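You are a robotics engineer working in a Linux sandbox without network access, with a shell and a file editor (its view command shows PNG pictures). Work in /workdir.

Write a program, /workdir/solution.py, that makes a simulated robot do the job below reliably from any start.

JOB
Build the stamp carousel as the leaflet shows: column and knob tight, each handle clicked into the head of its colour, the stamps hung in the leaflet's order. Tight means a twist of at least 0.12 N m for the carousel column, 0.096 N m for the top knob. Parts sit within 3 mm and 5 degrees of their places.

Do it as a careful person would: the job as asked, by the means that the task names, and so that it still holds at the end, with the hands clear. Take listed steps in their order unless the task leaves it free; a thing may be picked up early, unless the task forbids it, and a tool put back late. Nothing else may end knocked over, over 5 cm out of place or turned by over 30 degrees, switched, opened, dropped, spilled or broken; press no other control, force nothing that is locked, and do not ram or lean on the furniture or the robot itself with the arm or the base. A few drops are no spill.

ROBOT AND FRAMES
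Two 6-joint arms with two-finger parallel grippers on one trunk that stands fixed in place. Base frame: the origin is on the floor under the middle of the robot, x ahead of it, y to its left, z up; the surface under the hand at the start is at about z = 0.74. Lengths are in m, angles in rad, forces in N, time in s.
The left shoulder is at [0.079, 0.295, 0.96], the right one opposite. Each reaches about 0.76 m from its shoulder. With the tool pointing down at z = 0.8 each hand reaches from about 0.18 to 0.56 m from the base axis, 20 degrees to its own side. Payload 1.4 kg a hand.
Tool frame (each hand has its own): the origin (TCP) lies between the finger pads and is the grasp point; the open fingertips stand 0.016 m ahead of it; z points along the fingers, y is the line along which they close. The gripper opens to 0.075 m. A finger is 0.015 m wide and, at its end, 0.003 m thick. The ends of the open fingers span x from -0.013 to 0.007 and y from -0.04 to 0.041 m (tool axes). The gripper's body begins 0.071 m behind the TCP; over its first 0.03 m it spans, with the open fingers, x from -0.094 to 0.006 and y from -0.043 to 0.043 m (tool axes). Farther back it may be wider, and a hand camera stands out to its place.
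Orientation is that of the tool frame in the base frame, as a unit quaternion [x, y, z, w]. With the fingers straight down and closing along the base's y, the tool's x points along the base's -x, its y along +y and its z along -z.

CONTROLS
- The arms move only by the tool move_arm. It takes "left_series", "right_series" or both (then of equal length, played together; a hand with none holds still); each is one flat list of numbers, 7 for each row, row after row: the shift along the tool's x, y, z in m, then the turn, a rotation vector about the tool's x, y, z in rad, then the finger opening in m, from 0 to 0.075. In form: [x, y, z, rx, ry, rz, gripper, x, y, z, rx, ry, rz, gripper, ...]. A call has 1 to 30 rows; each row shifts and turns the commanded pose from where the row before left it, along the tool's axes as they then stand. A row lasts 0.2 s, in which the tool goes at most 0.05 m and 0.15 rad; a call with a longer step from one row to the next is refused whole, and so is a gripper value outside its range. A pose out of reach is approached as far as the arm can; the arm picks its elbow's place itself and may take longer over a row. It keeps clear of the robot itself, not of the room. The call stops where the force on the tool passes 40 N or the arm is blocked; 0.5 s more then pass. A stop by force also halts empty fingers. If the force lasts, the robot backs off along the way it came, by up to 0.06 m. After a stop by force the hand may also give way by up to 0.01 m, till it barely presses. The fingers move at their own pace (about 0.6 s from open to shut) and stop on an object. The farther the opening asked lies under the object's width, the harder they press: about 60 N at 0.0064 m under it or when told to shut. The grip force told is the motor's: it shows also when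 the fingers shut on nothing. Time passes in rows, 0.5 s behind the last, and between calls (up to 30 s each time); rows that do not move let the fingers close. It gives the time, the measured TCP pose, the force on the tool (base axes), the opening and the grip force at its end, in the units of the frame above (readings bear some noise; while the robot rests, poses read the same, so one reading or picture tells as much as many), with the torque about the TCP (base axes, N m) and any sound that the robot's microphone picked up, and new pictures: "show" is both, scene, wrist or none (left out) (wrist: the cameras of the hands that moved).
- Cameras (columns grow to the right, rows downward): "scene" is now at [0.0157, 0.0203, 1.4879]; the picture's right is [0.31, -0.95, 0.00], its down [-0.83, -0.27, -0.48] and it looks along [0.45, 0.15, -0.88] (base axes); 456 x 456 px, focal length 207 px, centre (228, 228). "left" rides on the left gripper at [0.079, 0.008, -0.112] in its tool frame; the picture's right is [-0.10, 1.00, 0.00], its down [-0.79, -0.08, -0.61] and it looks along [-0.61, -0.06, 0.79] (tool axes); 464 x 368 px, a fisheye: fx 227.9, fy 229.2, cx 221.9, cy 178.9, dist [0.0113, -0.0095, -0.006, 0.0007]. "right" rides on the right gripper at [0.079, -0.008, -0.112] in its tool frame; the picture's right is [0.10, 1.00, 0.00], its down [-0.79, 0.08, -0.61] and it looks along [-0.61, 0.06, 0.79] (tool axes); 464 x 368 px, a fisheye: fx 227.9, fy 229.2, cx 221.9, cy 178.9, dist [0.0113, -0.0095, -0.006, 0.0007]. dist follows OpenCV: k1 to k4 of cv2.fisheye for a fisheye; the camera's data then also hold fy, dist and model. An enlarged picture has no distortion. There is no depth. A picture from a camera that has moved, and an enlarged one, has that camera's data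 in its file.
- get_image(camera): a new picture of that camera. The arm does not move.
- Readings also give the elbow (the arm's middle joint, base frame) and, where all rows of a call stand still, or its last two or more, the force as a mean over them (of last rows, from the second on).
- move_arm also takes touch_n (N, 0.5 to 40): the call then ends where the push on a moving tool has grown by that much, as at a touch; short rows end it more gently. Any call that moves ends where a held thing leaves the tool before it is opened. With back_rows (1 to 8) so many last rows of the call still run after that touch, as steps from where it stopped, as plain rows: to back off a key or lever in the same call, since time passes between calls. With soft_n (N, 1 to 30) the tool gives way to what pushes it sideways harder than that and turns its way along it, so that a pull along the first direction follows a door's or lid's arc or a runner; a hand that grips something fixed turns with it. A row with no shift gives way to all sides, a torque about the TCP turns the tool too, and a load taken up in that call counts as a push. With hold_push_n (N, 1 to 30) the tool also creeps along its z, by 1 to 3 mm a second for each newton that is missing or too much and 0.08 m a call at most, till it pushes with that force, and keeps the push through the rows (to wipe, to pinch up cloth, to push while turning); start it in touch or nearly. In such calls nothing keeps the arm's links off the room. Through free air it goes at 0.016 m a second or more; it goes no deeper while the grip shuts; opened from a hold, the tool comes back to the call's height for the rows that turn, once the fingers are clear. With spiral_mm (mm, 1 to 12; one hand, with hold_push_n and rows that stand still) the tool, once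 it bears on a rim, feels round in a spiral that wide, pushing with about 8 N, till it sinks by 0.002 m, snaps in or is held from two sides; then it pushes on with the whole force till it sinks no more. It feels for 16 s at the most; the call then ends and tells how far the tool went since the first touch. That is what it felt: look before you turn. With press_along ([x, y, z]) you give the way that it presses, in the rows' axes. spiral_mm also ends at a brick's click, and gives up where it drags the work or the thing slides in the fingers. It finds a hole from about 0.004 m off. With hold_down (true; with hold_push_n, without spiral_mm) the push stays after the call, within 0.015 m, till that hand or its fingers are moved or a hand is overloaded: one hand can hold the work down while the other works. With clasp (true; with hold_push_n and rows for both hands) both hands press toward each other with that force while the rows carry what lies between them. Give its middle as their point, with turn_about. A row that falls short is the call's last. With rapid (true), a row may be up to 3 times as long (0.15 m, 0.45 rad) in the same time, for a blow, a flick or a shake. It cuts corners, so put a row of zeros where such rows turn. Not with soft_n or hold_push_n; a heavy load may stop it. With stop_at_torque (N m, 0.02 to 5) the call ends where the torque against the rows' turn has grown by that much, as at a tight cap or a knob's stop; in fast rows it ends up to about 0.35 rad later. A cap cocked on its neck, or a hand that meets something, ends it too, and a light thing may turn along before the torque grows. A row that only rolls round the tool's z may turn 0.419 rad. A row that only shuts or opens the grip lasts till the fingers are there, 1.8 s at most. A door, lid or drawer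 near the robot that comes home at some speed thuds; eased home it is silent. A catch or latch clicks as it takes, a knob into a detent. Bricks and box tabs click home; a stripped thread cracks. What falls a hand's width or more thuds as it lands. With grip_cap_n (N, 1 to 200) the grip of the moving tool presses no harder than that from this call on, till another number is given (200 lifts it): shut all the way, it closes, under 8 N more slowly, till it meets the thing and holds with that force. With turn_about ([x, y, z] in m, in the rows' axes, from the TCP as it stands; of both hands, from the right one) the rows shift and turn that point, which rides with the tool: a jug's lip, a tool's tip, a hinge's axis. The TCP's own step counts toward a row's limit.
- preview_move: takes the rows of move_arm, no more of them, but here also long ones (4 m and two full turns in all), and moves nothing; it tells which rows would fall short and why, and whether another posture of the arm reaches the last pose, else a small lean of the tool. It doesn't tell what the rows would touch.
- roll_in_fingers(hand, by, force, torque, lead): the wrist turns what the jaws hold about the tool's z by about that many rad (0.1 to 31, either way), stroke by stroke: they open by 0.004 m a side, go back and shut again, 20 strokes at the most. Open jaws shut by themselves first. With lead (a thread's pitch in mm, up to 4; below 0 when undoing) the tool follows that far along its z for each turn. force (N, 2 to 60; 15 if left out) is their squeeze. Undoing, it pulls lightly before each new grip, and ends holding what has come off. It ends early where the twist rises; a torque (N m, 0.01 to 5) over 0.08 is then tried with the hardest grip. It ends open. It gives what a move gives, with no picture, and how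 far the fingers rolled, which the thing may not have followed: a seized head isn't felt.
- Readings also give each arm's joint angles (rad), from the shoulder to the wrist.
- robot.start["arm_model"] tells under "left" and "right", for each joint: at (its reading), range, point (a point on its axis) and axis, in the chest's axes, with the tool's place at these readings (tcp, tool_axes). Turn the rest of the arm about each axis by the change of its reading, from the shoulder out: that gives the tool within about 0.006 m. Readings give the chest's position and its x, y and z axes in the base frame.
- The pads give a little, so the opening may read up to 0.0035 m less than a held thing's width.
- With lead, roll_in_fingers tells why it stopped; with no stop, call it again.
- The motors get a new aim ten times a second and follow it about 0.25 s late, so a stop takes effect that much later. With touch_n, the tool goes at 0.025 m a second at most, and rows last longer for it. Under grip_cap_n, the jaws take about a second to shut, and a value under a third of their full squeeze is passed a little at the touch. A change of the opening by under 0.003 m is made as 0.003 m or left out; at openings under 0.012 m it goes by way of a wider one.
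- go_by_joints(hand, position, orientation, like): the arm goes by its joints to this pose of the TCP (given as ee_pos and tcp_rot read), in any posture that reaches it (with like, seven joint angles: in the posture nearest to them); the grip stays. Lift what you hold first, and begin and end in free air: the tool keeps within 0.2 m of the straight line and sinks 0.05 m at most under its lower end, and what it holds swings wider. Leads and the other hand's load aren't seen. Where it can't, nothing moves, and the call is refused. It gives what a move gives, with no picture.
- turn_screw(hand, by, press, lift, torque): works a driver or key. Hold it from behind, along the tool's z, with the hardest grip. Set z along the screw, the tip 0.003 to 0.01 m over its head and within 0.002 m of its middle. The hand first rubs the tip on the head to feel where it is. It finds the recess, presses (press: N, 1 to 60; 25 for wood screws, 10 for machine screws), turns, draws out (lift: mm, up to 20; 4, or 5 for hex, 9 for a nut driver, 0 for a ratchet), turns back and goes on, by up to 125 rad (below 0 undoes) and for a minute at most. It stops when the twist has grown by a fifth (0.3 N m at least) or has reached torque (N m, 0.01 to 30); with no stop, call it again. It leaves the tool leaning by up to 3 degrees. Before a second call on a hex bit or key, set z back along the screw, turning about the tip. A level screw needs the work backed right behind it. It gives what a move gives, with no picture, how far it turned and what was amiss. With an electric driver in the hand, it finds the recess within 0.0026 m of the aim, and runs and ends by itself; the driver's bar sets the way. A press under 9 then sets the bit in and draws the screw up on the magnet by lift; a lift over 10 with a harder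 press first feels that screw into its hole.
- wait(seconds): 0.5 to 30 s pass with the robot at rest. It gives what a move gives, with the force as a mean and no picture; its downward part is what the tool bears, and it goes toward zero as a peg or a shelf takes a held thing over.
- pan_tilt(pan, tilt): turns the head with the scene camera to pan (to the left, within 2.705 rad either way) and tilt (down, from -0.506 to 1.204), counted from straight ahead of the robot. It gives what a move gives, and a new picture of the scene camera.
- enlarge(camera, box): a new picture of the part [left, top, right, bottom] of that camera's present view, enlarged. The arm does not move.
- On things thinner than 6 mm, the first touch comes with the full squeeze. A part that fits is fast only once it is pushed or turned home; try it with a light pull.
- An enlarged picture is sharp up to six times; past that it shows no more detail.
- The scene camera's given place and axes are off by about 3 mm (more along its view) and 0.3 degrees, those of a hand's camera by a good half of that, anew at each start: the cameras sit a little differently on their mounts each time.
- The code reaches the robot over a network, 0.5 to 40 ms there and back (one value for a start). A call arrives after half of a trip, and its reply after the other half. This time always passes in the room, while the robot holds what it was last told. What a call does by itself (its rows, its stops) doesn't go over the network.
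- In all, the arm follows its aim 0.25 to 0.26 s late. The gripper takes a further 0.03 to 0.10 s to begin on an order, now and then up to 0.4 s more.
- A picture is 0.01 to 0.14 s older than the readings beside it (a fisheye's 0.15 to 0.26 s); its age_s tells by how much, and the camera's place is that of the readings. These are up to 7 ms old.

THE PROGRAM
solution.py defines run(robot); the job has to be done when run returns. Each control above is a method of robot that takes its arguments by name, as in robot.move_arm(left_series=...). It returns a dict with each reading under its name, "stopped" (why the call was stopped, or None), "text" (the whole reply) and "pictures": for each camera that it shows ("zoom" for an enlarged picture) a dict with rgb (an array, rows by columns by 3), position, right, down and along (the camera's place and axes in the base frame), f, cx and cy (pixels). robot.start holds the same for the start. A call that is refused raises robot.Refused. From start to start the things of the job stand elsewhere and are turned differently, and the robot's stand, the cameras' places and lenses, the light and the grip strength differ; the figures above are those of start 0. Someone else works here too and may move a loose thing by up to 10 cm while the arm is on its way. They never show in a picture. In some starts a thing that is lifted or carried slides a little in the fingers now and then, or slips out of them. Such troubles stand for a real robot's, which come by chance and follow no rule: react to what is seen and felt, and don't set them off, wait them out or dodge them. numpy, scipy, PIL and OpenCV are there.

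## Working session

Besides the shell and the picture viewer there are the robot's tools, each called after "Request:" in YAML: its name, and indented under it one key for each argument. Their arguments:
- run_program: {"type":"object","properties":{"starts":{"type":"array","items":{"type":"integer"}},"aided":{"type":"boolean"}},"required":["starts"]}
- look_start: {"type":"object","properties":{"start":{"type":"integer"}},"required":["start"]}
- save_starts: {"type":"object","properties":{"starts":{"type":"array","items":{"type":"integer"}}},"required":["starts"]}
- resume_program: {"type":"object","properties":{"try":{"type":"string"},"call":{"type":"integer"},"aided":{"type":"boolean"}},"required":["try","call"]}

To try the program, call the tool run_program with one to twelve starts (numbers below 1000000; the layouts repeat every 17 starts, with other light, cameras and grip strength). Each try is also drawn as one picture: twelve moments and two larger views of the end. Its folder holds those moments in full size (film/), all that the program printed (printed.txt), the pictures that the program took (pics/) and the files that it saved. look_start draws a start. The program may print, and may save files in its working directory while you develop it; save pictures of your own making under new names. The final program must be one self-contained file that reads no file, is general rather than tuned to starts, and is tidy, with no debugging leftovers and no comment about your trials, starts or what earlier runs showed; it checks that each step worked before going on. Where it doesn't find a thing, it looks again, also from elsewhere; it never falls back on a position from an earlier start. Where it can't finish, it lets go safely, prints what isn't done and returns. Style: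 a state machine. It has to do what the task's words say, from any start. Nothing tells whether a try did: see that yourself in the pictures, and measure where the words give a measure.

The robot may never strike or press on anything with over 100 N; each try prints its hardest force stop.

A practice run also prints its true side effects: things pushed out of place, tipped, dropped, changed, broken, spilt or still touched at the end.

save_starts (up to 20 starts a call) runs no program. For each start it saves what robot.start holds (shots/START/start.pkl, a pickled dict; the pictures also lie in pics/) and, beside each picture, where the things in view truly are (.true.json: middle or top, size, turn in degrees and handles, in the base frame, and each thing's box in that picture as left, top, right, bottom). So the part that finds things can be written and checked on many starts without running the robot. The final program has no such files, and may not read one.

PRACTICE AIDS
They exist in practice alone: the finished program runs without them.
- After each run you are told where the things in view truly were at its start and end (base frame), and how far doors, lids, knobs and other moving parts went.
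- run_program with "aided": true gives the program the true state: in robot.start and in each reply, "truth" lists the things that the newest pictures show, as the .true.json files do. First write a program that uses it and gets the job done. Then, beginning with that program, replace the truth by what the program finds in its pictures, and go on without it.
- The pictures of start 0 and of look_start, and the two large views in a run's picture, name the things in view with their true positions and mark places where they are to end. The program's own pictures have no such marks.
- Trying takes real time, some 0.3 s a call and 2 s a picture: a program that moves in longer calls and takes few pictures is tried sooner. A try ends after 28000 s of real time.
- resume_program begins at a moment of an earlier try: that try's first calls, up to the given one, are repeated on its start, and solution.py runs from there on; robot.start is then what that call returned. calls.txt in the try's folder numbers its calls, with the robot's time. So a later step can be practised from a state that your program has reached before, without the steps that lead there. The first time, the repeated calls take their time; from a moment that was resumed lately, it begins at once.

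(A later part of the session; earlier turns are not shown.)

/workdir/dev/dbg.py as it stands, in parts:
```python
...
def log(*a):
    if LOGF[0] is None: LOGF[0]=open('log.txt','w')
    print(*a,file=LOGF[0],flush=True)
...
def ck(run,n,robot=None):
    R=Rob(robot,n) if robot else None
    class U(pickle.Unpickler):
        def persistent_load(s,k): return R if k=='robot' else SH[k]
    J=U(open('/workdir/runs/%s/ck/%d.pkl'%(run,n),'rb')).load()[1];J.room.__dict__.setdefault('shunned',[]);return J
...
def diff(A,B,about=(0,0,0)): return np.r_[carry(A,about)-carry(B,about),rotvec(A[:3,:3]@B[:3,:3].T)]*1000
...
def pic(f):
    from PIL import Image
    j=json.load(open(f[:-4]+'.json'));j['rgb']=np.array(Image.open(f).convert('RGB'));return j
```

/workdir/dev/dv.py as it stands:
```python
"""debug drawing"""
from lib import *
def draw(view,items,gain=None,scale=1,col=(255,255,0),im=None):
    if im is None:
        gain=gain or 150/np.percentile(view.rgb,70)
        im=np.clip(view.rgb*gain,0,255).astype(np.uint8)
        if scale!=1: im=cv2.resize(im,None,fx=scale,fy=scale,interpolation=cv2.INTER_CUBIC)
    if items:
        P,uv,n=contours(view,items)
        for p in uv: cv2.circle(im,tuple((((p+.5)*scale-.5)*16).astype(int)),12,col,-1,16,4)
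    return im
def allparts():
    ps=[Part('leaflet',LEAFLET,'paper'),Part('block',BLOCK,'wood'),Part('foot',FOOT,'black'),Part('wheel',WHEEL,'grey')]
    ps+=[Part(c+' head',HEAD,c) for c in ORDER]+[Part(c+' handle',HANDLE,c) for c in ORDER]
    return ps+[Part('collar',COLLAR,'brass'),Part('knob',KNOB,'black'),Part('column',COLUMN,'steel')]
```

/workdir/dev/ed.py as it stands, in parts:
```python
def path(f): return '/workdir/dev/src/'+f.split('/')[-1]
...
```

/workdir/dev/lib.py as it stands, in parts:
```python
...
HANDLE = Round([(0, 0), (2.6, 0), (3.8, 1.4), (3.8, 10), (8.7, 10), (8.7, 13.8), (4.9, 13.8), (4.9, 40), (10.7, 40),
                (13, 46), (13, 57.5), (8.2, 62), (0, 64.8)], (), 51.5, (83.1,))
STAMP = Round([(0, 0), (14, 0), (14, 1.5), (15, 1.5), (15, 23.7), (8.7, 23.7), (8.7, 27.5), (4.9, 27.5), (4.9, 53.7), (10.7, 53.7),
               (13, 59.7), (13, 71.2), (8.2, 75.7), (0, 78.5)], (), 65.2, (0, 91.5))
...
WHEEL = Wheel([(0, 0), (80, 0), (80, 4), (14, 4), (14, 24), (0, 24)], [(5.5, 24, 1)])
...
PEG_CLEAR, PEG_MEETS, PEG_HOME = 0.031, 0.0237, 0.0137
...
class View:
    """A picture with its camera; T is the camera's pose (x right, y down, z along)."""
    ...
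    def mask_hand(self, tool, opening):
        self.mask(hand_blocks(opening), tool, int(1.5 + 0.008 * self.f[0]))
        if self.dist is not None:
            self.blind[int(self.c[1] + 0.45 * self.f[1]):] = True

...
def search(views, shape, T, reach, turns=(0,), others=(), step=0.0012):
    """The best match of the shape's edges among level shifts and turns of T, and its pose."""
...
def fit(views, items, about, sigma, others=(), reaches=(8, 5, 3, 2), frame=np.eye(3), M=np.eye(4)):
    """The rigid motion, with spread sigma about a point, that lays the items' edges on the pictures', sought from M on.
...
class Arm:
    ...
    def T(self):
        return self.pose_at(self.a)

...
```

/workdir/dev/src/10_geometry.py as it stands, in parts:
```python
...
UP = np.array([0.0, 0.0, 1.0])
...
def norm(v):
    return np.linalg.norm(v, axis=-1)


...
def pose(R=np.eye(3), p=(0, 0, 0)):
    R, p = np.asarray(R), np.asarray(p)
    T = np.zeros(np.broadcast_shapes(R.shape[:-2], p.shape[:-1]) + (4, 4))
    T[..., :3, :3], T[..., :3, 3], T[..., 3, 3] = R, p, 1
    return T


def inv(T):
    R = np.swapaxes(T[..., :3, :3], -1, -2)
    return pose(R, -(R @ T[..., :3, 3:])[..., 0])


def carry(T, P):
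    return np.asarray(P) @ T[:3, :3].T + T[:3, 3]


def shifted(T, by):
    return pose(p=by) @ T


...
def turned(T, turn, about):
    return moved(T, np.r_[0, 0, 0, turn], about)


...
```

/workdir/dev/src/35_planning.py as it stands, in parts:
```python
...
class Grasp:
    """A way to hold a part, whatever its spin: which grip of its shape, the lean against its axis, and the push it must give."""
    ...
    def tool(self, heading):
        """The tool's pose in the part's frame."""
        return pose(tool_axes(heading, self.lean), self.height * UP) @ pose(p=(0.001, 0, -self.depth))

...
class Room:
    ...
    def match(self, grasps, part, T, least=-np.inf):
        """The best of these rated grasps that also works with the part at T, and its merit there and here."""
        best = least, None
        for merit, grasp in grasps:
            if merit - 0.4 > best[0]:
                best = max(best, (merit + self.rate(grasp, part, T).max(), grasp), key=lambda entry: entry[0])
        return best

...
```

```bash
cd /workdir/dev; sed -n 1,95p src/10_geometry.py; cat > t20.py <<'E'
"""first and wide supports for recorded hold checks"""
from dbg import *
import glob
for d in sorted(glob.glob('/workdir/runs/05[267]_*')):
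    run=d.split('/')[-1]
    if not os.path.exists(d+'/pics.txt'): continue
    L=open(d+'/log.txt').read().splitlines();P={int(l.split()[0]):l.split()[1:] for l in open(d+'/pics.txt')}
    cks=sorted(int(f[:-4]) for f in os.listdir(d+'/ck'));first=False
    for l in L:
        m=re.search(r'take (.*) (left|right) grip (\d) lean (-?\d+)',l)
        if m: tk=m;first=True
        m=re.search(r'took: opening ([\d.]+)',l)
        if m: op=float(m[1])/1e3
        m=re.search(r'\[(\d+)\] hold ([\d.]+) \[(.*)\]',l)
        if m and first:
            first=False;n=int(m[1]);v=np.array([float(x) for x in m[3].split()])
            if float(m[2])>.72 and norm(v[:3])<2.2 and abs(v[4])<50: continue
            J=ck(run,max(c for c in cks if c<n));arm=J.arms[tk[2]=='right'];name=tk[1]
            sh=J.room[name].shape if name in J.room.parts else STAMP
            g=Grasp(arm,sh,int(tk[3]),np.radians(int(tk[4])));hold=inv(g.tool(0.))
            if sh is HANDLE and abs(g.lean)<.5 and name.split()[0]+' handle' in J.room.parts and J.state.name in('PRESS',) or J.state.name=='HANG' and sh is HANDLE:
                sh=STAMP;hold=hold@pose(p=-PEG_HOME*UP)
            if sh is WHEEL: continue
            f=[x for x in P[n] if 'zoom' in x];views=[]
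            w=View(pic(d+'/pics/'+[x for x in P[n-1 if f else n] if tk[2] in x][-1]),arm.cal.mount);w.mask_hand(np.eye(4),op);views=[w]
            if f:
                z=View(pic(d+'/pics/'+f[-1]));z.T=w.T@inv(w.told)@z.told;z.mask_hand(np.eye(4),op);views.append(z)
            about=carry(hold,g.height*UP)
            def refit(T,depth,tilt):
                M,s,_=fit(views,[(sh,T)],about,[.003,.002,depth,.003,tilt,.003],(),(10,8,5,3,2,2));return s,M@T
            a=refit(hold,.002,.05);k=refit(hold,.00005,.003)
            slides=np.array([(x,0,z) for x in np.linspace(-.012,.012,25) for z in np.linspace(-.012,.018,21)]);tilts=[turned(hold,[0,t,0],about) for t in np.linspace(-.5,.5,21)]
            ms=np.array([sum(V.match(sh,t,slides) for V in views) for t in tilts]);i,j=np.unravel_index(ms.argmax(),ms.shape);b=refit(shifted(tilts[i],slides[j]),.002,.05)
            print(run[-11:],n,name,'lean',tk[4],len(views),'log',m[2],v[[0,2,4]],'| kept %.2f free %.2f'%(k[0],a[0]),diff(a[1],hold,g.height*UP)[[0,2,4]],'wide %.2f'%b[0],diff(b[1],hold,g.height*UP)[[0,2,4]],flush=True)
E
timeout 550 python3 t20.py 2>&1 | cut -c1-190
```

```text
from collections import Counter
from contextlib import contextmanager, suppress
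from enum import Enum
from functools import cache, cached_property

import cv2
import numpy as np
from scipy.spatial.transform import Rotation as Rot

TABLE = 0.74
UP = np.array([0.0, 0.0, 1.0])


# ---------------------------------------------------------------- geometry

def norm(v):
    return np.linalg.norm(v, axis=-1)


def unit(v):
    v = np.asarray(v, float)
    return v / np.maximum(norm(v), 1e-12)[..., None]


def flat(v):
    return np.asarray(v, float) * [1, 1, 0]


def bearing(angle):
    return np.stack([np.cos(angle), np.sin(angle), 0 * np.asarray(angle, float)], -1)


def rot(v):
    return Rot.from_rotvec(v).as_matrix()


def rotvec(R):
    return Rot.from_matrix(R).as_rotvec()


def pose(R=np.eye(3), p=(0, 0, 0)):
    R, p = np.asarray(R), np.asarray(p)
    T = np.zeros(np.broadcast_shapes(R.shape[:-2], p.shape[:-1]) + (4, 4))
    T[..., :3, :3], T[..., :3, 3], T[..., 3, 3] = R, p, 1
    return T


def inv(T):
    R = np.swapaxes(T[..., :3, :3], -1, -2)
    return pose(R, -(R @ T[..., :3, 3:])[..., 0])


def carry(T, P):
    return np.asarray(P) @ T[:3, :3].T + T[:3, 3]


def shifted(T, by):
    return pose(p=by) @ T


def moved(T, twist, about):
    """T after a shift (twist[:3]) and a turn (twist[3:]) about a point."""
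    R = rot(twist[3:])
    return pose(R, about + twist[:3] - R @ about) @ T


def turned(T, turn, about):
    return moved(T, np.r_[0, 0, 0, turn], about)


def swing(a, b):
    """The least turn that takes direction a to direction b."""
    axis = np.cross(a, b)
    return unit(axis) * np.arctan2(norm(axis), a @ b)


def best_first(entries):
    return sorted([entry for entry in entries if entry[0] > -np.inf], key=lambda entry: -entry[0])


def beside(P, a, b):
    """How far points are from the stretch between a and b, seen from above."""
    P, way = flat(P - a), flat(b - a)
    return norm(P - np.clip(P @ way / max(way @ way, 1e-9), 0, 1)[..., None] * way)


def slant(T):
    return np.arccos(np.clip(T[2, 2], -1, 1))


def slide(A, B, about=(0, 0, 0), step=0.01):
    """Poses from A to B, with a point (in their own frame) on a straight line."""
    turn = rotvec(B[:3, :3] @ A[:3, :3].T)
    p, q = carry(A, about), carry(B, about)
    count = int(max(norm(q - p) / step, norm(turn) / (8 * step))) + 1
052_start34 310 knob lean 0 2 log 0.70 [ 0.4 -0.   0.5] | kept 0.72 free 0.93 [-1.1  1.7 28.4] wide 0.67 [  -0.8    2.6 -240.4]
052_start35 126 column lean -55 1 log 0.67 [0.4 0.  0.2] | kept 0.67 free 0.62 [-0.7 -0.2  4.2] wide 0.84 [-3.1  2.7 -0.5]
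052_start35 366 knob lean 0 2 log 0.71 [-0.4 -0.  -0.1] | kept 0.72 free 0.92 [ 0.   0.9 29.8] wide 0.92 [-0.   0.9 30.1]
052_start35 669 orange handle lean 10 2 log 0.66 [-0.3 -0.  -0.5] | kept 0.60 free 0.66 [ 0.9 -0.7 -9.4] wide 0.66 [ 0.9 -0.8 -9.3]
052_start35 767 yellow stamp lean 40 2 log 0.70 [-0.7  0.  -0.4] | kept 0.73 free 0.70 [-0.8  0.4  4.4] wide 0.72 [-0.6  0.   0.5]
052_start36 112 column lean 120 1 log 0.70 [-0.1  0.   0. ] | kept 0.75 free 0.81 [-1.5  0.8  3.7] wide 0.68 [  7.8  13.  454.7]
052_start36 349 knob lean 0 2 log 0.66 [-0.2  0.   0.2] | kept 0.47 free 0.93 [-0.2 -2.2 28.9] wide 0.67 [  -0.9   -0.2 -183.2]
052_start36 622 orange stamp lean 50 2 log 0.60 [-0.1  0.  -0.1] | kept 0.51 free 0.56 [  0.1  -1.9 -44.9] wide 0.61 [-2.  -1.1  5.6]
052_start36 740 yellow handle lean 0 2 log 0.69 [-1.1 -0.  -0.5] | kept 0.49 free 0.52 [-1.  -0.3 22. ] wide 0.74 [-1.7 -2.  -0.3]
052_start39 310 knob lean 0 2 log 0.64 [-0.5  0.  -0.3] | kept 0.66 free 0.81 [-1.2  0.3 22.8] wide 0.65 [   0.6   -0.9 -498.4]
052_start39 691 yellow handle lean 50 2 log 0.68 [-0.1  0.  -0.2] | kept 0.66 free 0.67 [  1.2   0.2 -23.2] wide 0.60 [-1.2  6.7 38.9]
052_start40 62 purple handle lean -50 1 log 0.72 [-0.3 -0.  -0.1] | kept 0.71 free 0.71 [ 0.3 -0.1 -0.5] wide 0.86 [ -3.6   9.  497.8]
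052_start40 405 knob lean 0 2 log 0.72 [-1.1 -0.  -0. ] | kept 0.75 free 0.82 [-0.7  0.7 22.5] wide 0.82 [-0.7  0.7 22.5]
052_start40 615 red handle lean 20 2 log 0.65 [-0.2 -0.   0.2] | kept 0.48 free 0.54 [ 0.  -1.4  9.8] wide 0.52 [ 2.  -5.   4.4]
052_start40 708 orange stamp lean 30 2 log 0.71 [-0.4 -0.   0.4] | kept 0.76 free 0.78 [ 0.8 -0.2  3.4] wide 0.78 [ 0.8 -0.2  3.2]
052_start40 781 yellow handle lean 0 2 log 0.65 [-0.7  0.  -0.1] | kept 0.52 free 0.55 [ -0.5  -0.7 -16. ] wide 0.73 [   0.4   -3.4 -497.9]
052_start40 866 green handle lean 50 2 log 0.72 [ 0.2 -0.  -0.2] | kept 0.71 free 0.86 [ 1.  -1.6 -3.7] wide 0.84 [ 1.2 -2.1 -8.6]
052_start40 963 blue handle lean 50 2 log 0.72 [-0.4 -0.   0.4] | kept 0.76 free 0.80 [-0.  -0.5  8. ] wide 0.79 [ 0.5 -1.7 -4.4]
052_start41 105 column lean 0 2 log 0.90 [-1.1  2.3 -1.6] | kept 0.68 free 0.90 [-1.1  2.9 -1. ] wide 0.90 [-1.1  2.9 -1. ]
052_start41 289 knob lean 0 2 log 0.69 [ 0.4  0.  -0.4] | kept 0.73 free 0.88 [-1.   0.9 16.1] wide 0.88 [-1.   0.9 16.4]
052_start41 949 green stamp lean 40 2 log 0.68 [-0.3  0.  -0.1] | kept 0.68 free 0.77 [-0.4  1.6  2.8] wide 0.77 [-0.4  1.6  2.8]
052_start41 987 blue head lean 53 1 log 0.74 [-7.6 10.1 -5.7] | kept 0.55 free 0.55 [-0.4  0.2 13.6] wide 0.73 [ -7.1  11.4 -12.2]
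052_start42 227 column lean 0 2 log 0.83 [-0.8  2.3 21.3] | kept 0.66 free 0.89 [-0.3  3.3  2.3] wide 0.89 [-0.4  3.5  2.9]
052_start42 411 knob lean 0 2 log 0.63 [-0.3  0.   0.2] | kept 0.66 free 0.84 [-1.3 -0.5 28.7] wide 0.69 [  -2.2    1.7 -186.6]
052_start42 794 yellow handle lean 20 2 log 0.71 [0.2 0.  0.3] | kept 0.74 free 0.79 [ -1.4  -0.6 -13.2] wide 0.79 [ -1.5  -0.5 -12.8]
052_start42 827 green head lean 50 1 log 0.62 [ 1.3  0.  -0. ] | kept 0.42 free 0.61 [ 2.6  1.2 19. ] wide 0.70 [-0.5  7.  -7.1]
052_start43 273 column lean 0 2 log 0.72 [ 0.3 -0.   1.3] | kept 0.77 free 0.87 [ 0.9 -1.6  5.1] wide 0.87 [ 1.  -1.7  4.9]
052_start43 418 collar lean 30 2 log 0.68 [ 0.  -0.   0.5] | kept 0.70 free 0.98 [ 1.9 -1.3 -8.3] wide 0.64 [ -2.4   5.  -37.2]
052_start43 450 knob lean 0 2 log 0.51 [-0.5 -0.  -0.1] | kept 0.62 free 0.77 [ 0.1 -1.  36. ] wide 0.53 [  -0.9    1.4 -192.4]
052_start43 859 yellow handle lean 10 2 log 0.57 [-0.5 -0.  -0.5] | kept 0.55 free 0.55 [ 0.1 -0.4 -2.6] wide 0.55 [ 0.1 -0.4 -2.6]
052_start43 946 green handle lean 20 2 log 0.67 [-0.1 -0.   1.4] | kept 0.64 free 0.76 [ 0.6 -1.8  0.7] wide 0.51 [-3.2  5.4 46.1]
052_start43 979 blue handle lean -40 1 log 1.00 [-2.2 -0.   0. ] | kept 1.00 free 1.00 [0.3 0.5 3.5] wide 0.88 [  -4.5    8.9 -100.6]
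052_start43 1066 blue handle lean 0 2 log 0.65 [ 1.1  0.  -0.2] | kept 0.52 free 0.56 [ 0.7 -1.1 -2.1] wide 0.56 [ 0.7 -1.1 -2.1]
052_start43 1160 purple stamp lean 50 2 log 0.68 [-0.2  0.  -0.2] | kept 0.65 free 0.73 [ 1.  -0.6 10. ] wide 0.74 [ 1.2 -1.2  4.9]
052_start44 326 knob lean 0 2 log 0.67 [-0.1  0.   0.3] | kept 0.72 free 0.89 [-0.6  0.3 28.2] wide 0.54 [  -1.3    2.3 -193.4]
052_start44 535 red handle lean 20 2 log 0.67 [ -5.2  -2.6 -11.9] | kept 0.42 free 0.52 [ 0.4 -3.3 -3.5] wide 0.59 [ 0.9 -4.4 -6.3]
052_start44 563 orange handle lean 125 1 log 0.64 [-0.4 -0.  -0. ] | kept 0.76 free 0.95 [  0.2  -1.3 -13.1] wide 0.95 [ 1.2 -2.6 -6.7]
052_start44 657 orange stamp lean 30 2 log 0.72 [-0.3 -0.   1. ] | kept 0.77 free 0.77 [ 1.5 -0.3  2.9] wide 0.77 [ 1.4 -0.1  4. ]
052_start44 712 yellow handle lean -90 1 log 0.70 [ 0.7 -0.  -0. ] | kept 0.75 free 0.86 [-1.  -0.6  0.1] wide 0.88 [  1.5   7.2 448.9]
052_start44 885 green handle lean 20 2 log 0.71 [  0.3   0.1 -16. ] | kept 0.65 free 0.70 [  0.2  -0.6 -17.7] wide 0.72 [ 0.6 -2.1 -6.6]
052_start44 952 blue handle lean 0 2 log 0.72 [-0.3  0.  -1.6] | kept 0.51 free 0.57 [-1.3 -1.4  0.8] wide 0.57 [-1.  -2.   1.2]
052_start45 102 column lean -45 1 log 0.77 [ 2.5  1.5 99.4] | kept 0.51 free 0.54 [-0.4 -0.1 -0.8] wide 0.85 [  1.7   1.7 101. ]
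052_start45 316 knob lean 0 2 log 0.68 [-0.3 -0.   0.2] | kept 0.68 free 0.85 [-1.7  1.  29.6] wide 0.66 [  -1.2    1.6 -244.5]
052_start46 360 knob lean 0 2 log 0.72 [ 0.  -0.   0.6] | kept 0.65 free 0.87 [-0.8  0.1 30.1] wide 0.86 [-0.9  0.3 32. ]
052_start46 1022 blue stamp lean 40 2 log 0.67 [  0.1   0.6 -19.4] | kept 0.71 free 0.67 [  0.2   0.6 -15.8] wide 0.69 [ 0.4 -1.1  2. ]
052_start47 340 knob lean 0 2 log 0.69 [-0.2  0.   0.1] | kept 0.52 free 0.82 [-0.1  2.7 25.7] wide 0.82 [-0.1  2.8 25.4]
052_start47 681 orange stamp lean 20 2 log 0.69 [-0.2 -0.   0.3] | kept 0.51 free 0.50 [ 0.5 -0.8 -6.8] wide 0.45 [  1.4  -2.5 -10.1]
052_start47 789 yellow stamp lean 30 2 log 0.64 [-0.2  0.  -0.4] | kept 0.68 free 0.66 [ -1.4   0.8 -10.4] wide 0.51 [  1.   -4.9 -47.6]
052_start47 982 blue handle lean 0 2 log 0.67 [-0.3  0.  -1. ] | kept 0.54 free 0.58 [ -0.    0.8 -10.8] wide 0.59 [ -0.2   1.1 -10.5]
052_start47 1130 purple handle lean 20 2 log 0.62 [-0.8 -0.  -0.2] | kept 0.44 free 0.45 [ 0.2 -0.1 -1.7] wide 0.47 [  1.   -1.1 -19.6]
056_start48 250 collar lean 10 2 log 0.72 [-0.1 -0.   0.6] | kept 0.67 free 0.98 [-0.6 -1.7 -0.6] wide 0.99 [-0.6 -1.6 -1.5]
056_start48 284 knob lean 0 2 log 0.63 [-0.1 -0.   0.3] | kept 0.71 free 0.82 [-0.4  0.3 28.6] wide 0.84 [-0.4  0.4 28.9]
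056_start48 524 orange handle lean 60 2 log 0.83 [   1.5   -3.5 -301.4] | kept 0.51 free 0.52 [  0.2   1.  -18. ] wide 0.82 [   2.3   -4.2 -304. ]
056_start48 734 green head lean 50 1 log 0.65 [0.3 0.  0.1] | kept 0.63 free 0.67 [0.2 0.4 6.5] wide 0.74 [ -2.1   4.2 -17.4]
056_start48 983 purple stamp lean 40 2 log 0.59 [-0.2  0.  -0.2] | kept 0.61 free 0.65 [ 0.1  1.3 -5.3] wide 0.67 [ 0.   1.5 -3.1]
056_start50 289 knob lean 0 2 log 0.69 [-0.2  0.   0. ] | kept 0.54 free 0.85 [-1.   2.3 24.3] wide 0.62 [  -1.3    3.8 -184.1]
056_start50 1083 blue handle lean 0 2 log 0.72 [-0.3 -0.  -0.4] | kept 0.64 free 0.64 [-0.4 -0.   4. ] wide 0.65 [-0.5  0.1  4.2]
056_start51 320 knob lean 0 2 log 0.71 [ 0.  -0.   0.6] | kept 0.66 free 0.84 [-0.8 -0.3 29.1] wide 0.85 [-0.8 -0.3 30.8]
056_start51 604 orange handle lean 10 2 log 0.72 [-0.6  0.  -0.5] | kept 0.64 free 0.68 [-0.7  0.4 -5.9] wide 0.65 [-1.1  1.2 -5.3]
056_start51 705 yellow handle lean 0 2 log 0.68 [-0.3 -0.  -0.2] | kept 0.44 free 0.44 [ 0.4 -0.6 -6.5] wide 0.67 [ -1.5  -1.8 -15.3]
056_start51 736 green head lean 45 1 log 0.72 [-0.2  0.  -0. ] | kept 0.72 free 0.72 [-0.2  0.1 -3.3] wide 0.73 [-9.1 17.9 -0.1]
056_start51 840 blue head lean 45 1 log 0.69 [ 0.2  0.  -0. ] | kept 0.71 free 0.69 [-0.2  0.1 -2.6] wide 0.88 [-9.  17.9  0.6]
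056_start51 941 blue handle lean 0 2 log 0.77 [  0.1   4.4 -16. ] | kept 0.41 free 0.60 [  1.    1.9 -20.6] wide 0.61 [   3.2   -0.1 -503.5]
056_start53 317 collar lean 10 2 log 0.59 [-0.1  0.   0.3] | kept 0.61 free 1.00 [-0.4 -0.4 80.1] wide 0.70 [-5.   6.2 28.1]
056_start53 350 knob lean 0 2 log 0.67 [-0.5 -0.  -0.1] | kept 0.48 free 0.89 [ 0.5 -1.7 29.3] wide 0.89 [ 0.5 -1.8 30.4]
056_start53 852 green stamp lean 50 2 log 0.65 [-0.2 -0.   0.4] | kept 0.64 free 0.76 [ 0.2 -1.6  3.9] wide 0.73 [ 0.4 -2.1 -0.6]
056_start54 133 column lean 60 1 log 0.91 [ -0.2   2.4 -17.6] | kept 0.74 free 0.92 [ -0.7   2.3 -16.4] wide 0.92 [ -0.8   2.9 -29. ]
056_start54 159 column lean 0 2 log 0.85 [-1.4  2.2 -3.3] | kept 0.71 free 0.87 [-1.6  1.6 -4. ] wide 0.78 [  0.6   2.  -39.5]
056_start54 345 knob lean 0 2 log 0.65 [ 0.1  0.  -0.6] | kept 0.60 free 0.81 [-1.4  1.5 29.1] wide 0.68 [-3.2  5.2 30.9]
056_start54 661 red handle lean 20 2 log 0.84 [-3.8  7.4 90.9] | kept 0.52 free 0.51 [-0.8 -0.6 -1.9] wide 0.54 [-4.5  6.7 -8.6]
056_start54 934 yellow handle lean 20 2 log 0.64 [-0.5  0.  -0.6] | kept 0.71 free 0.67 [-1.1  0.  -1.4] wide 0.69 [-1.3  0.2  0.7]
056_start54 970 green head lean 50 1 log 0.61 [-0.3  0.   0.1] | kept 0.57 free 0.56 [-0.9 -0.3 -8.9] wide 0.94 [ -8.9  14.8 317.2]
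056_start54 1066 green handle lean 10 2 log 0.65 [-1.6  0.  -0.4] | kept 0.48 free 0.47 [-0.1  0.1  9.3] wide 0.75 [-2.4 -0.3 -0.8]
056_start54 1261 purple stamp lean 40 2 log 0.61 [-0.9  0.  -0.3] | kept 0.63 free 0.67 [0.3 1.2 2.3] wide 0.61 [-1.9  7.4 39.9]
056_start56 314 knob lean 0 2 log 0.66 [-0.5 -0.   0.4] | kept 0.64 free 0.81 [-0.5  1.3 27.6] wide 0.55 [  -0.4    2.4 -194.6]
056_start56 881 green handle lean 10 2 log 0.72 [ 0.2  0.  -0.9] | kept 0.80 free 0.85 [ -0.9  -0.6 -12.9] wide 0.88 [ -0.7  -0.9 -14.3]
056_start59 425 knob lean 0 2 log 0.66 [-0.3  0.   0.3] | kept 0.67 free 0.91 [-0.9 -0.1 23.2] wide 0.70 [  -1.2    1.6 -236.6]
056_start59 844 green head lean 50 1 log 0.67 [ 0.8 -0.  -0.1] | kept 0.69 free 0.56 [ 1.   0.6 14.3] wide 0.65 [  2.9   1.  204.2]
056_start59 1029 blue stamp lean 50 2 log 0.72 [-0.6 -0.   0.2] | kept 0.70 free 0.82 [ 0.  -1.3  5.3] wide 0.82 [ 0.  -1.4  4.7]
056_start62 314 knob lean 0 2 log 0.67 [ 0.1 -0.   0.3] | kept 0.71 free 0.89 [-0.4 -0.5 26.7] wide 0.89 [-0.5 -0.4 28.7]
056_start64 312 knob lean 0 2 log 0.62 [-0.9  0.   0.1] | kept 0.65 free 0.87 [-1.5  0.2 30.8] wide 0.87 [-1.5  0.2 30.8]
056_start64 851 green handle lean 20 2 log 0.71 [-0.4 -0.  -1.2] | kept 0.72 free 0.80 [-0.1 -1.5 -9.2] wide 0.81 [-0.2 -1.5 -8.6]
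056_start64 1048 purple handle lean 20 2 log 0.70 [-0.1 -0.  -0.2] | kept 0.38 free 0.45 [-0.6 -1.5 17.6] wide 0.39 [-1.2 -0.5 17.6]
057_start17 689 green head lean 45 1 log 0.68 [0.  0.  0.1] | kept 0.70 free 0.68 [0.3 0.5 8.1] wide 0.70 [-7.1 16.4 50.4]
057_start17 784 blue head lean 45 1 log 0.69 [ 0.4  0.  -0. ] | kept 0.64 free 0.69 [ 1.3  0.6 -4.6] wide 0.74 [-4.2 13.5 56.2]
057_start19 124 column lean 115 1 log 0.88 [-2.1  1.2 -0.6] | kept 0.88 free 0.84 [-2.4  0.4 -6.1] wide 0.88 [-2.6  0.7 -7.1]
057_start19 177 column lean 0 2 log 0.88 [ -2.5   1.6 -10.8] | kept 0.39 free 0.43 [-0.6 -0.1  3.3] wide 0.85 [ -1.7   1.1 -35.8]
057_start19 374 knob lean 0 2 log 0.82 [-1.9  1.5 20.4] | kept 0.70 free 0.80 [-0.4  0.9 19.5] wide 0.73 [   1.5   -0.6 -497.1]
057_start19 786 yellow handle lean 0 2 log 0.72 [-0.5  0.  -0.9] | kept 0.64 free 0.73 [-0.9  0.3 -6.9] wide 0.56 [   4.8   10.5 -246.8]
057_start19 885 green stamp lean 50 2 log 0.50 [ 0.1 -0.   0.6] | kept 0.46 free 0.54 [ 0.7 -1.4  5.8] wide 0.57 [  1.6  -3.9 -15.5]
057_start19 1090 purple handle lean 20 2 log 0.84 [-2.4 -0.  -0.6] | kept 0.60 free 0.64 [1.2 1.1 0.5] wide 0.64 [1.1 1.3 0.5]
057_start26 748 yellow handle lean 10 2 log 0.72 [-0.9 -0.   0.8] | kept 0.56 free 0.63 [ -0.5  -0.9 -17.4] wide 0.60 [-0.5 -2.6  5.4]
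057_start26 1083 purple stamp lean 50 2 log 0.67 [-0.4 -0.   0.1] | kept 0.67 free 0.71 [-0.9 -0.8  8.3] wide 0.72 [-0.9 -0.7  9.2]
057_start27 757 yellow handle lean 100 1 log 0.69 [-1.7 -0.   0. ] | kept 0.73 free 0.72 [-0.7 -0.2  6.7] wide 0.69 [  3.9  -1.4 397. ]
057_start27 826 yellow handle lean 10 2 log 0.69 [-0.8 -1.  10.9] | kept 0.32 free 0.32 [ 0.4 -0.1 -9.7] wide 0.55 [-1.3 -3.9  6.4]
057_start27 898 green handle lean 20 2 log 0.72 [ 0.3 -0.   0.5] | kept 0.68 free 0.81 [ 0.2 -2.4 -0.5] wide 0.81 [ 0.2 -2.5 -0.8]
057_start27 974 blue handle lean 0 2 log 0.72 [ 0.3  0.  -0.5] | kept 0.59 free 0.59 [ 1.2 -0.2  2.5] wide 0.64 [   6.7   -6.8 -529.7]
057_start28 620 orange stamp lean 40 2 log 0.76 [-0.1 -2.6 -0.2] | kept 0.37 free 0.36 [ 0.9 -1.  -6. ] wide 0.77 [-1.7 -3.3 -7.9]
057_start28 821 green handle lean 10 2 log 0.70 [-0.1 -0.  -0.9] | kept 0.70 free 0.79 [ -0.6  -1.4 -12.7] wide 0.78 [ -0.3  -2.  -13.8]
057_start28 925 blue handle lean 10 2 log 0.72 [ 0.4 -0.   0.3] | kept 0.31 free 0.50 [ -0.2  -1.8 -28. ] wide 0.49 [-0.7 -2.8 -2.7]
057_start29 686 orange handle lean 10 2 log 0.72 [-0.1 -0.  -0.6] | kept 0.51 free 0.62 [ -0.   -1.4 -12.8] wide 0.61 [ -0.   -1.4 -12.8]
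057_start29 787 yellow handle lean 20 2 log 0.72 [-0.6  0.  -0.7] | kept 0.70 free 0.78 [  0.1  -0.9 -19.6] wide 0.72 [  1.4  -3.3 -32.9]
057_start29 1029 blue handle lean 0 2 log 0.71 [-0.3 -0.  -0.1] | kept 0.51 free 0.62 [ -0.2  -2.  -13.5] wide 0.60 [-0.1 -2.6 -8.9]
057_start30 576 orange head lean 50 1 log 0.79 [ -5.6  11.7 -63.2] | kept 0.58 free 0.56 [0.8 0.5 2.3] wide 0.81 [ -3.6  10.4 -58.7]
057_start30 755 orange handle lean 10 2 log 0.66 [-1.2  1.4 41.3] | kept 0.47 free 0.55 [-0.8 -0.1 33.1] wide 0.55 [-1.2  0.6 35.2]
057_start31 519 orange handle lean 60 2 log 0.67 [  -0.6    3.7 -249.1] | kept 0.37 free 0.39 [ -1.2   0.2 -16.4] wide 0.66 [   0.8    1.5 -281.3]
057_start31 745 yellow stamp lean 40 2 log 0.62 [-0.1  0.  -0.1] | kept 0.63 free 0.68 [-2.3  1.1  3.3] wide 0.57 [-3.1  4.2 -8.9]
057_start31 777 green head lean 45 1 log 0.67 [0.2 0.  0. ] | kept 0.67 free 0.65 [-0.4  0.2  4.6] wide 0.73 [-6.9 14.8 89.4]
057_start31 863 blue handle lean -45 1 log 0.71 [0.4 0.  0. ] | kept 0.64 free 0.64 [0.1 0.2 4.5] wide 0.82 [-4.9  8.8 -2.8]
057_start31 1027 purple stamp lean 40 2 log 0.68 [-0.7  0.   0. ] | kept 0.71 free 0.69 [-0.8  0.6  0.3] wide 0.66 [ -1.1   1.9 -14. ]
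057_start32 513 red stamp lean 50 2 log 0.71 [-0.4 -0.   0.7] | kept 0.75 free 0.80 [ 0.5 -0.5  6. ] wide 0.78 [ 0.4 -0.1  9.9]
057_start32 643 yellow handle lean 50 2 log 0.45 [-0.4 -0.   0.1] | kept 0.76 free 0.77 [  2.5  -0.4 -11.9] wide 0.64 [ 0.4  5.  47.3]
057_start32 796 green stamp lean 40 2 log 0.69 [-0.1 -0.   0.1] | kept 0.68 free 0.79 [-1.5 -1.5  0.2] wide 0.79 [-1.5 -1.5  0.2]
057_start33 890 green stamp lean 30 2 log 0.72 [-0. -0.  1.] | kept 0.77 free 0.77 [ 0.3 -0.2 -2.8] wide 0.75 [-0.2  0.9  2.9]
057_start33 963 blue handle lean 0 2 log 0.70 [-0.3 -0.  -0.4] | kept 0.52 free 0.57 [ 0.3 -1.2 -6.1] wide 0.57 [ 0.2 -1.2 -5.9]
057_start37 830 green head lean 53 1 log 0.82 [ -5.3  13.3 -62.4] | kept 0.55 free 0.57 [ 0.2  0.2 -5.7] wide 0.83 [ -4.9  11.9 -56.2]
057_start37 925 green handle lean 10 2 log 0.70 [-0.  0. -0.] | kept 0.75 free 0.79 [-0.4  0.7  8.6] wide 0.77 [-0.2  0.3  5.8]
```

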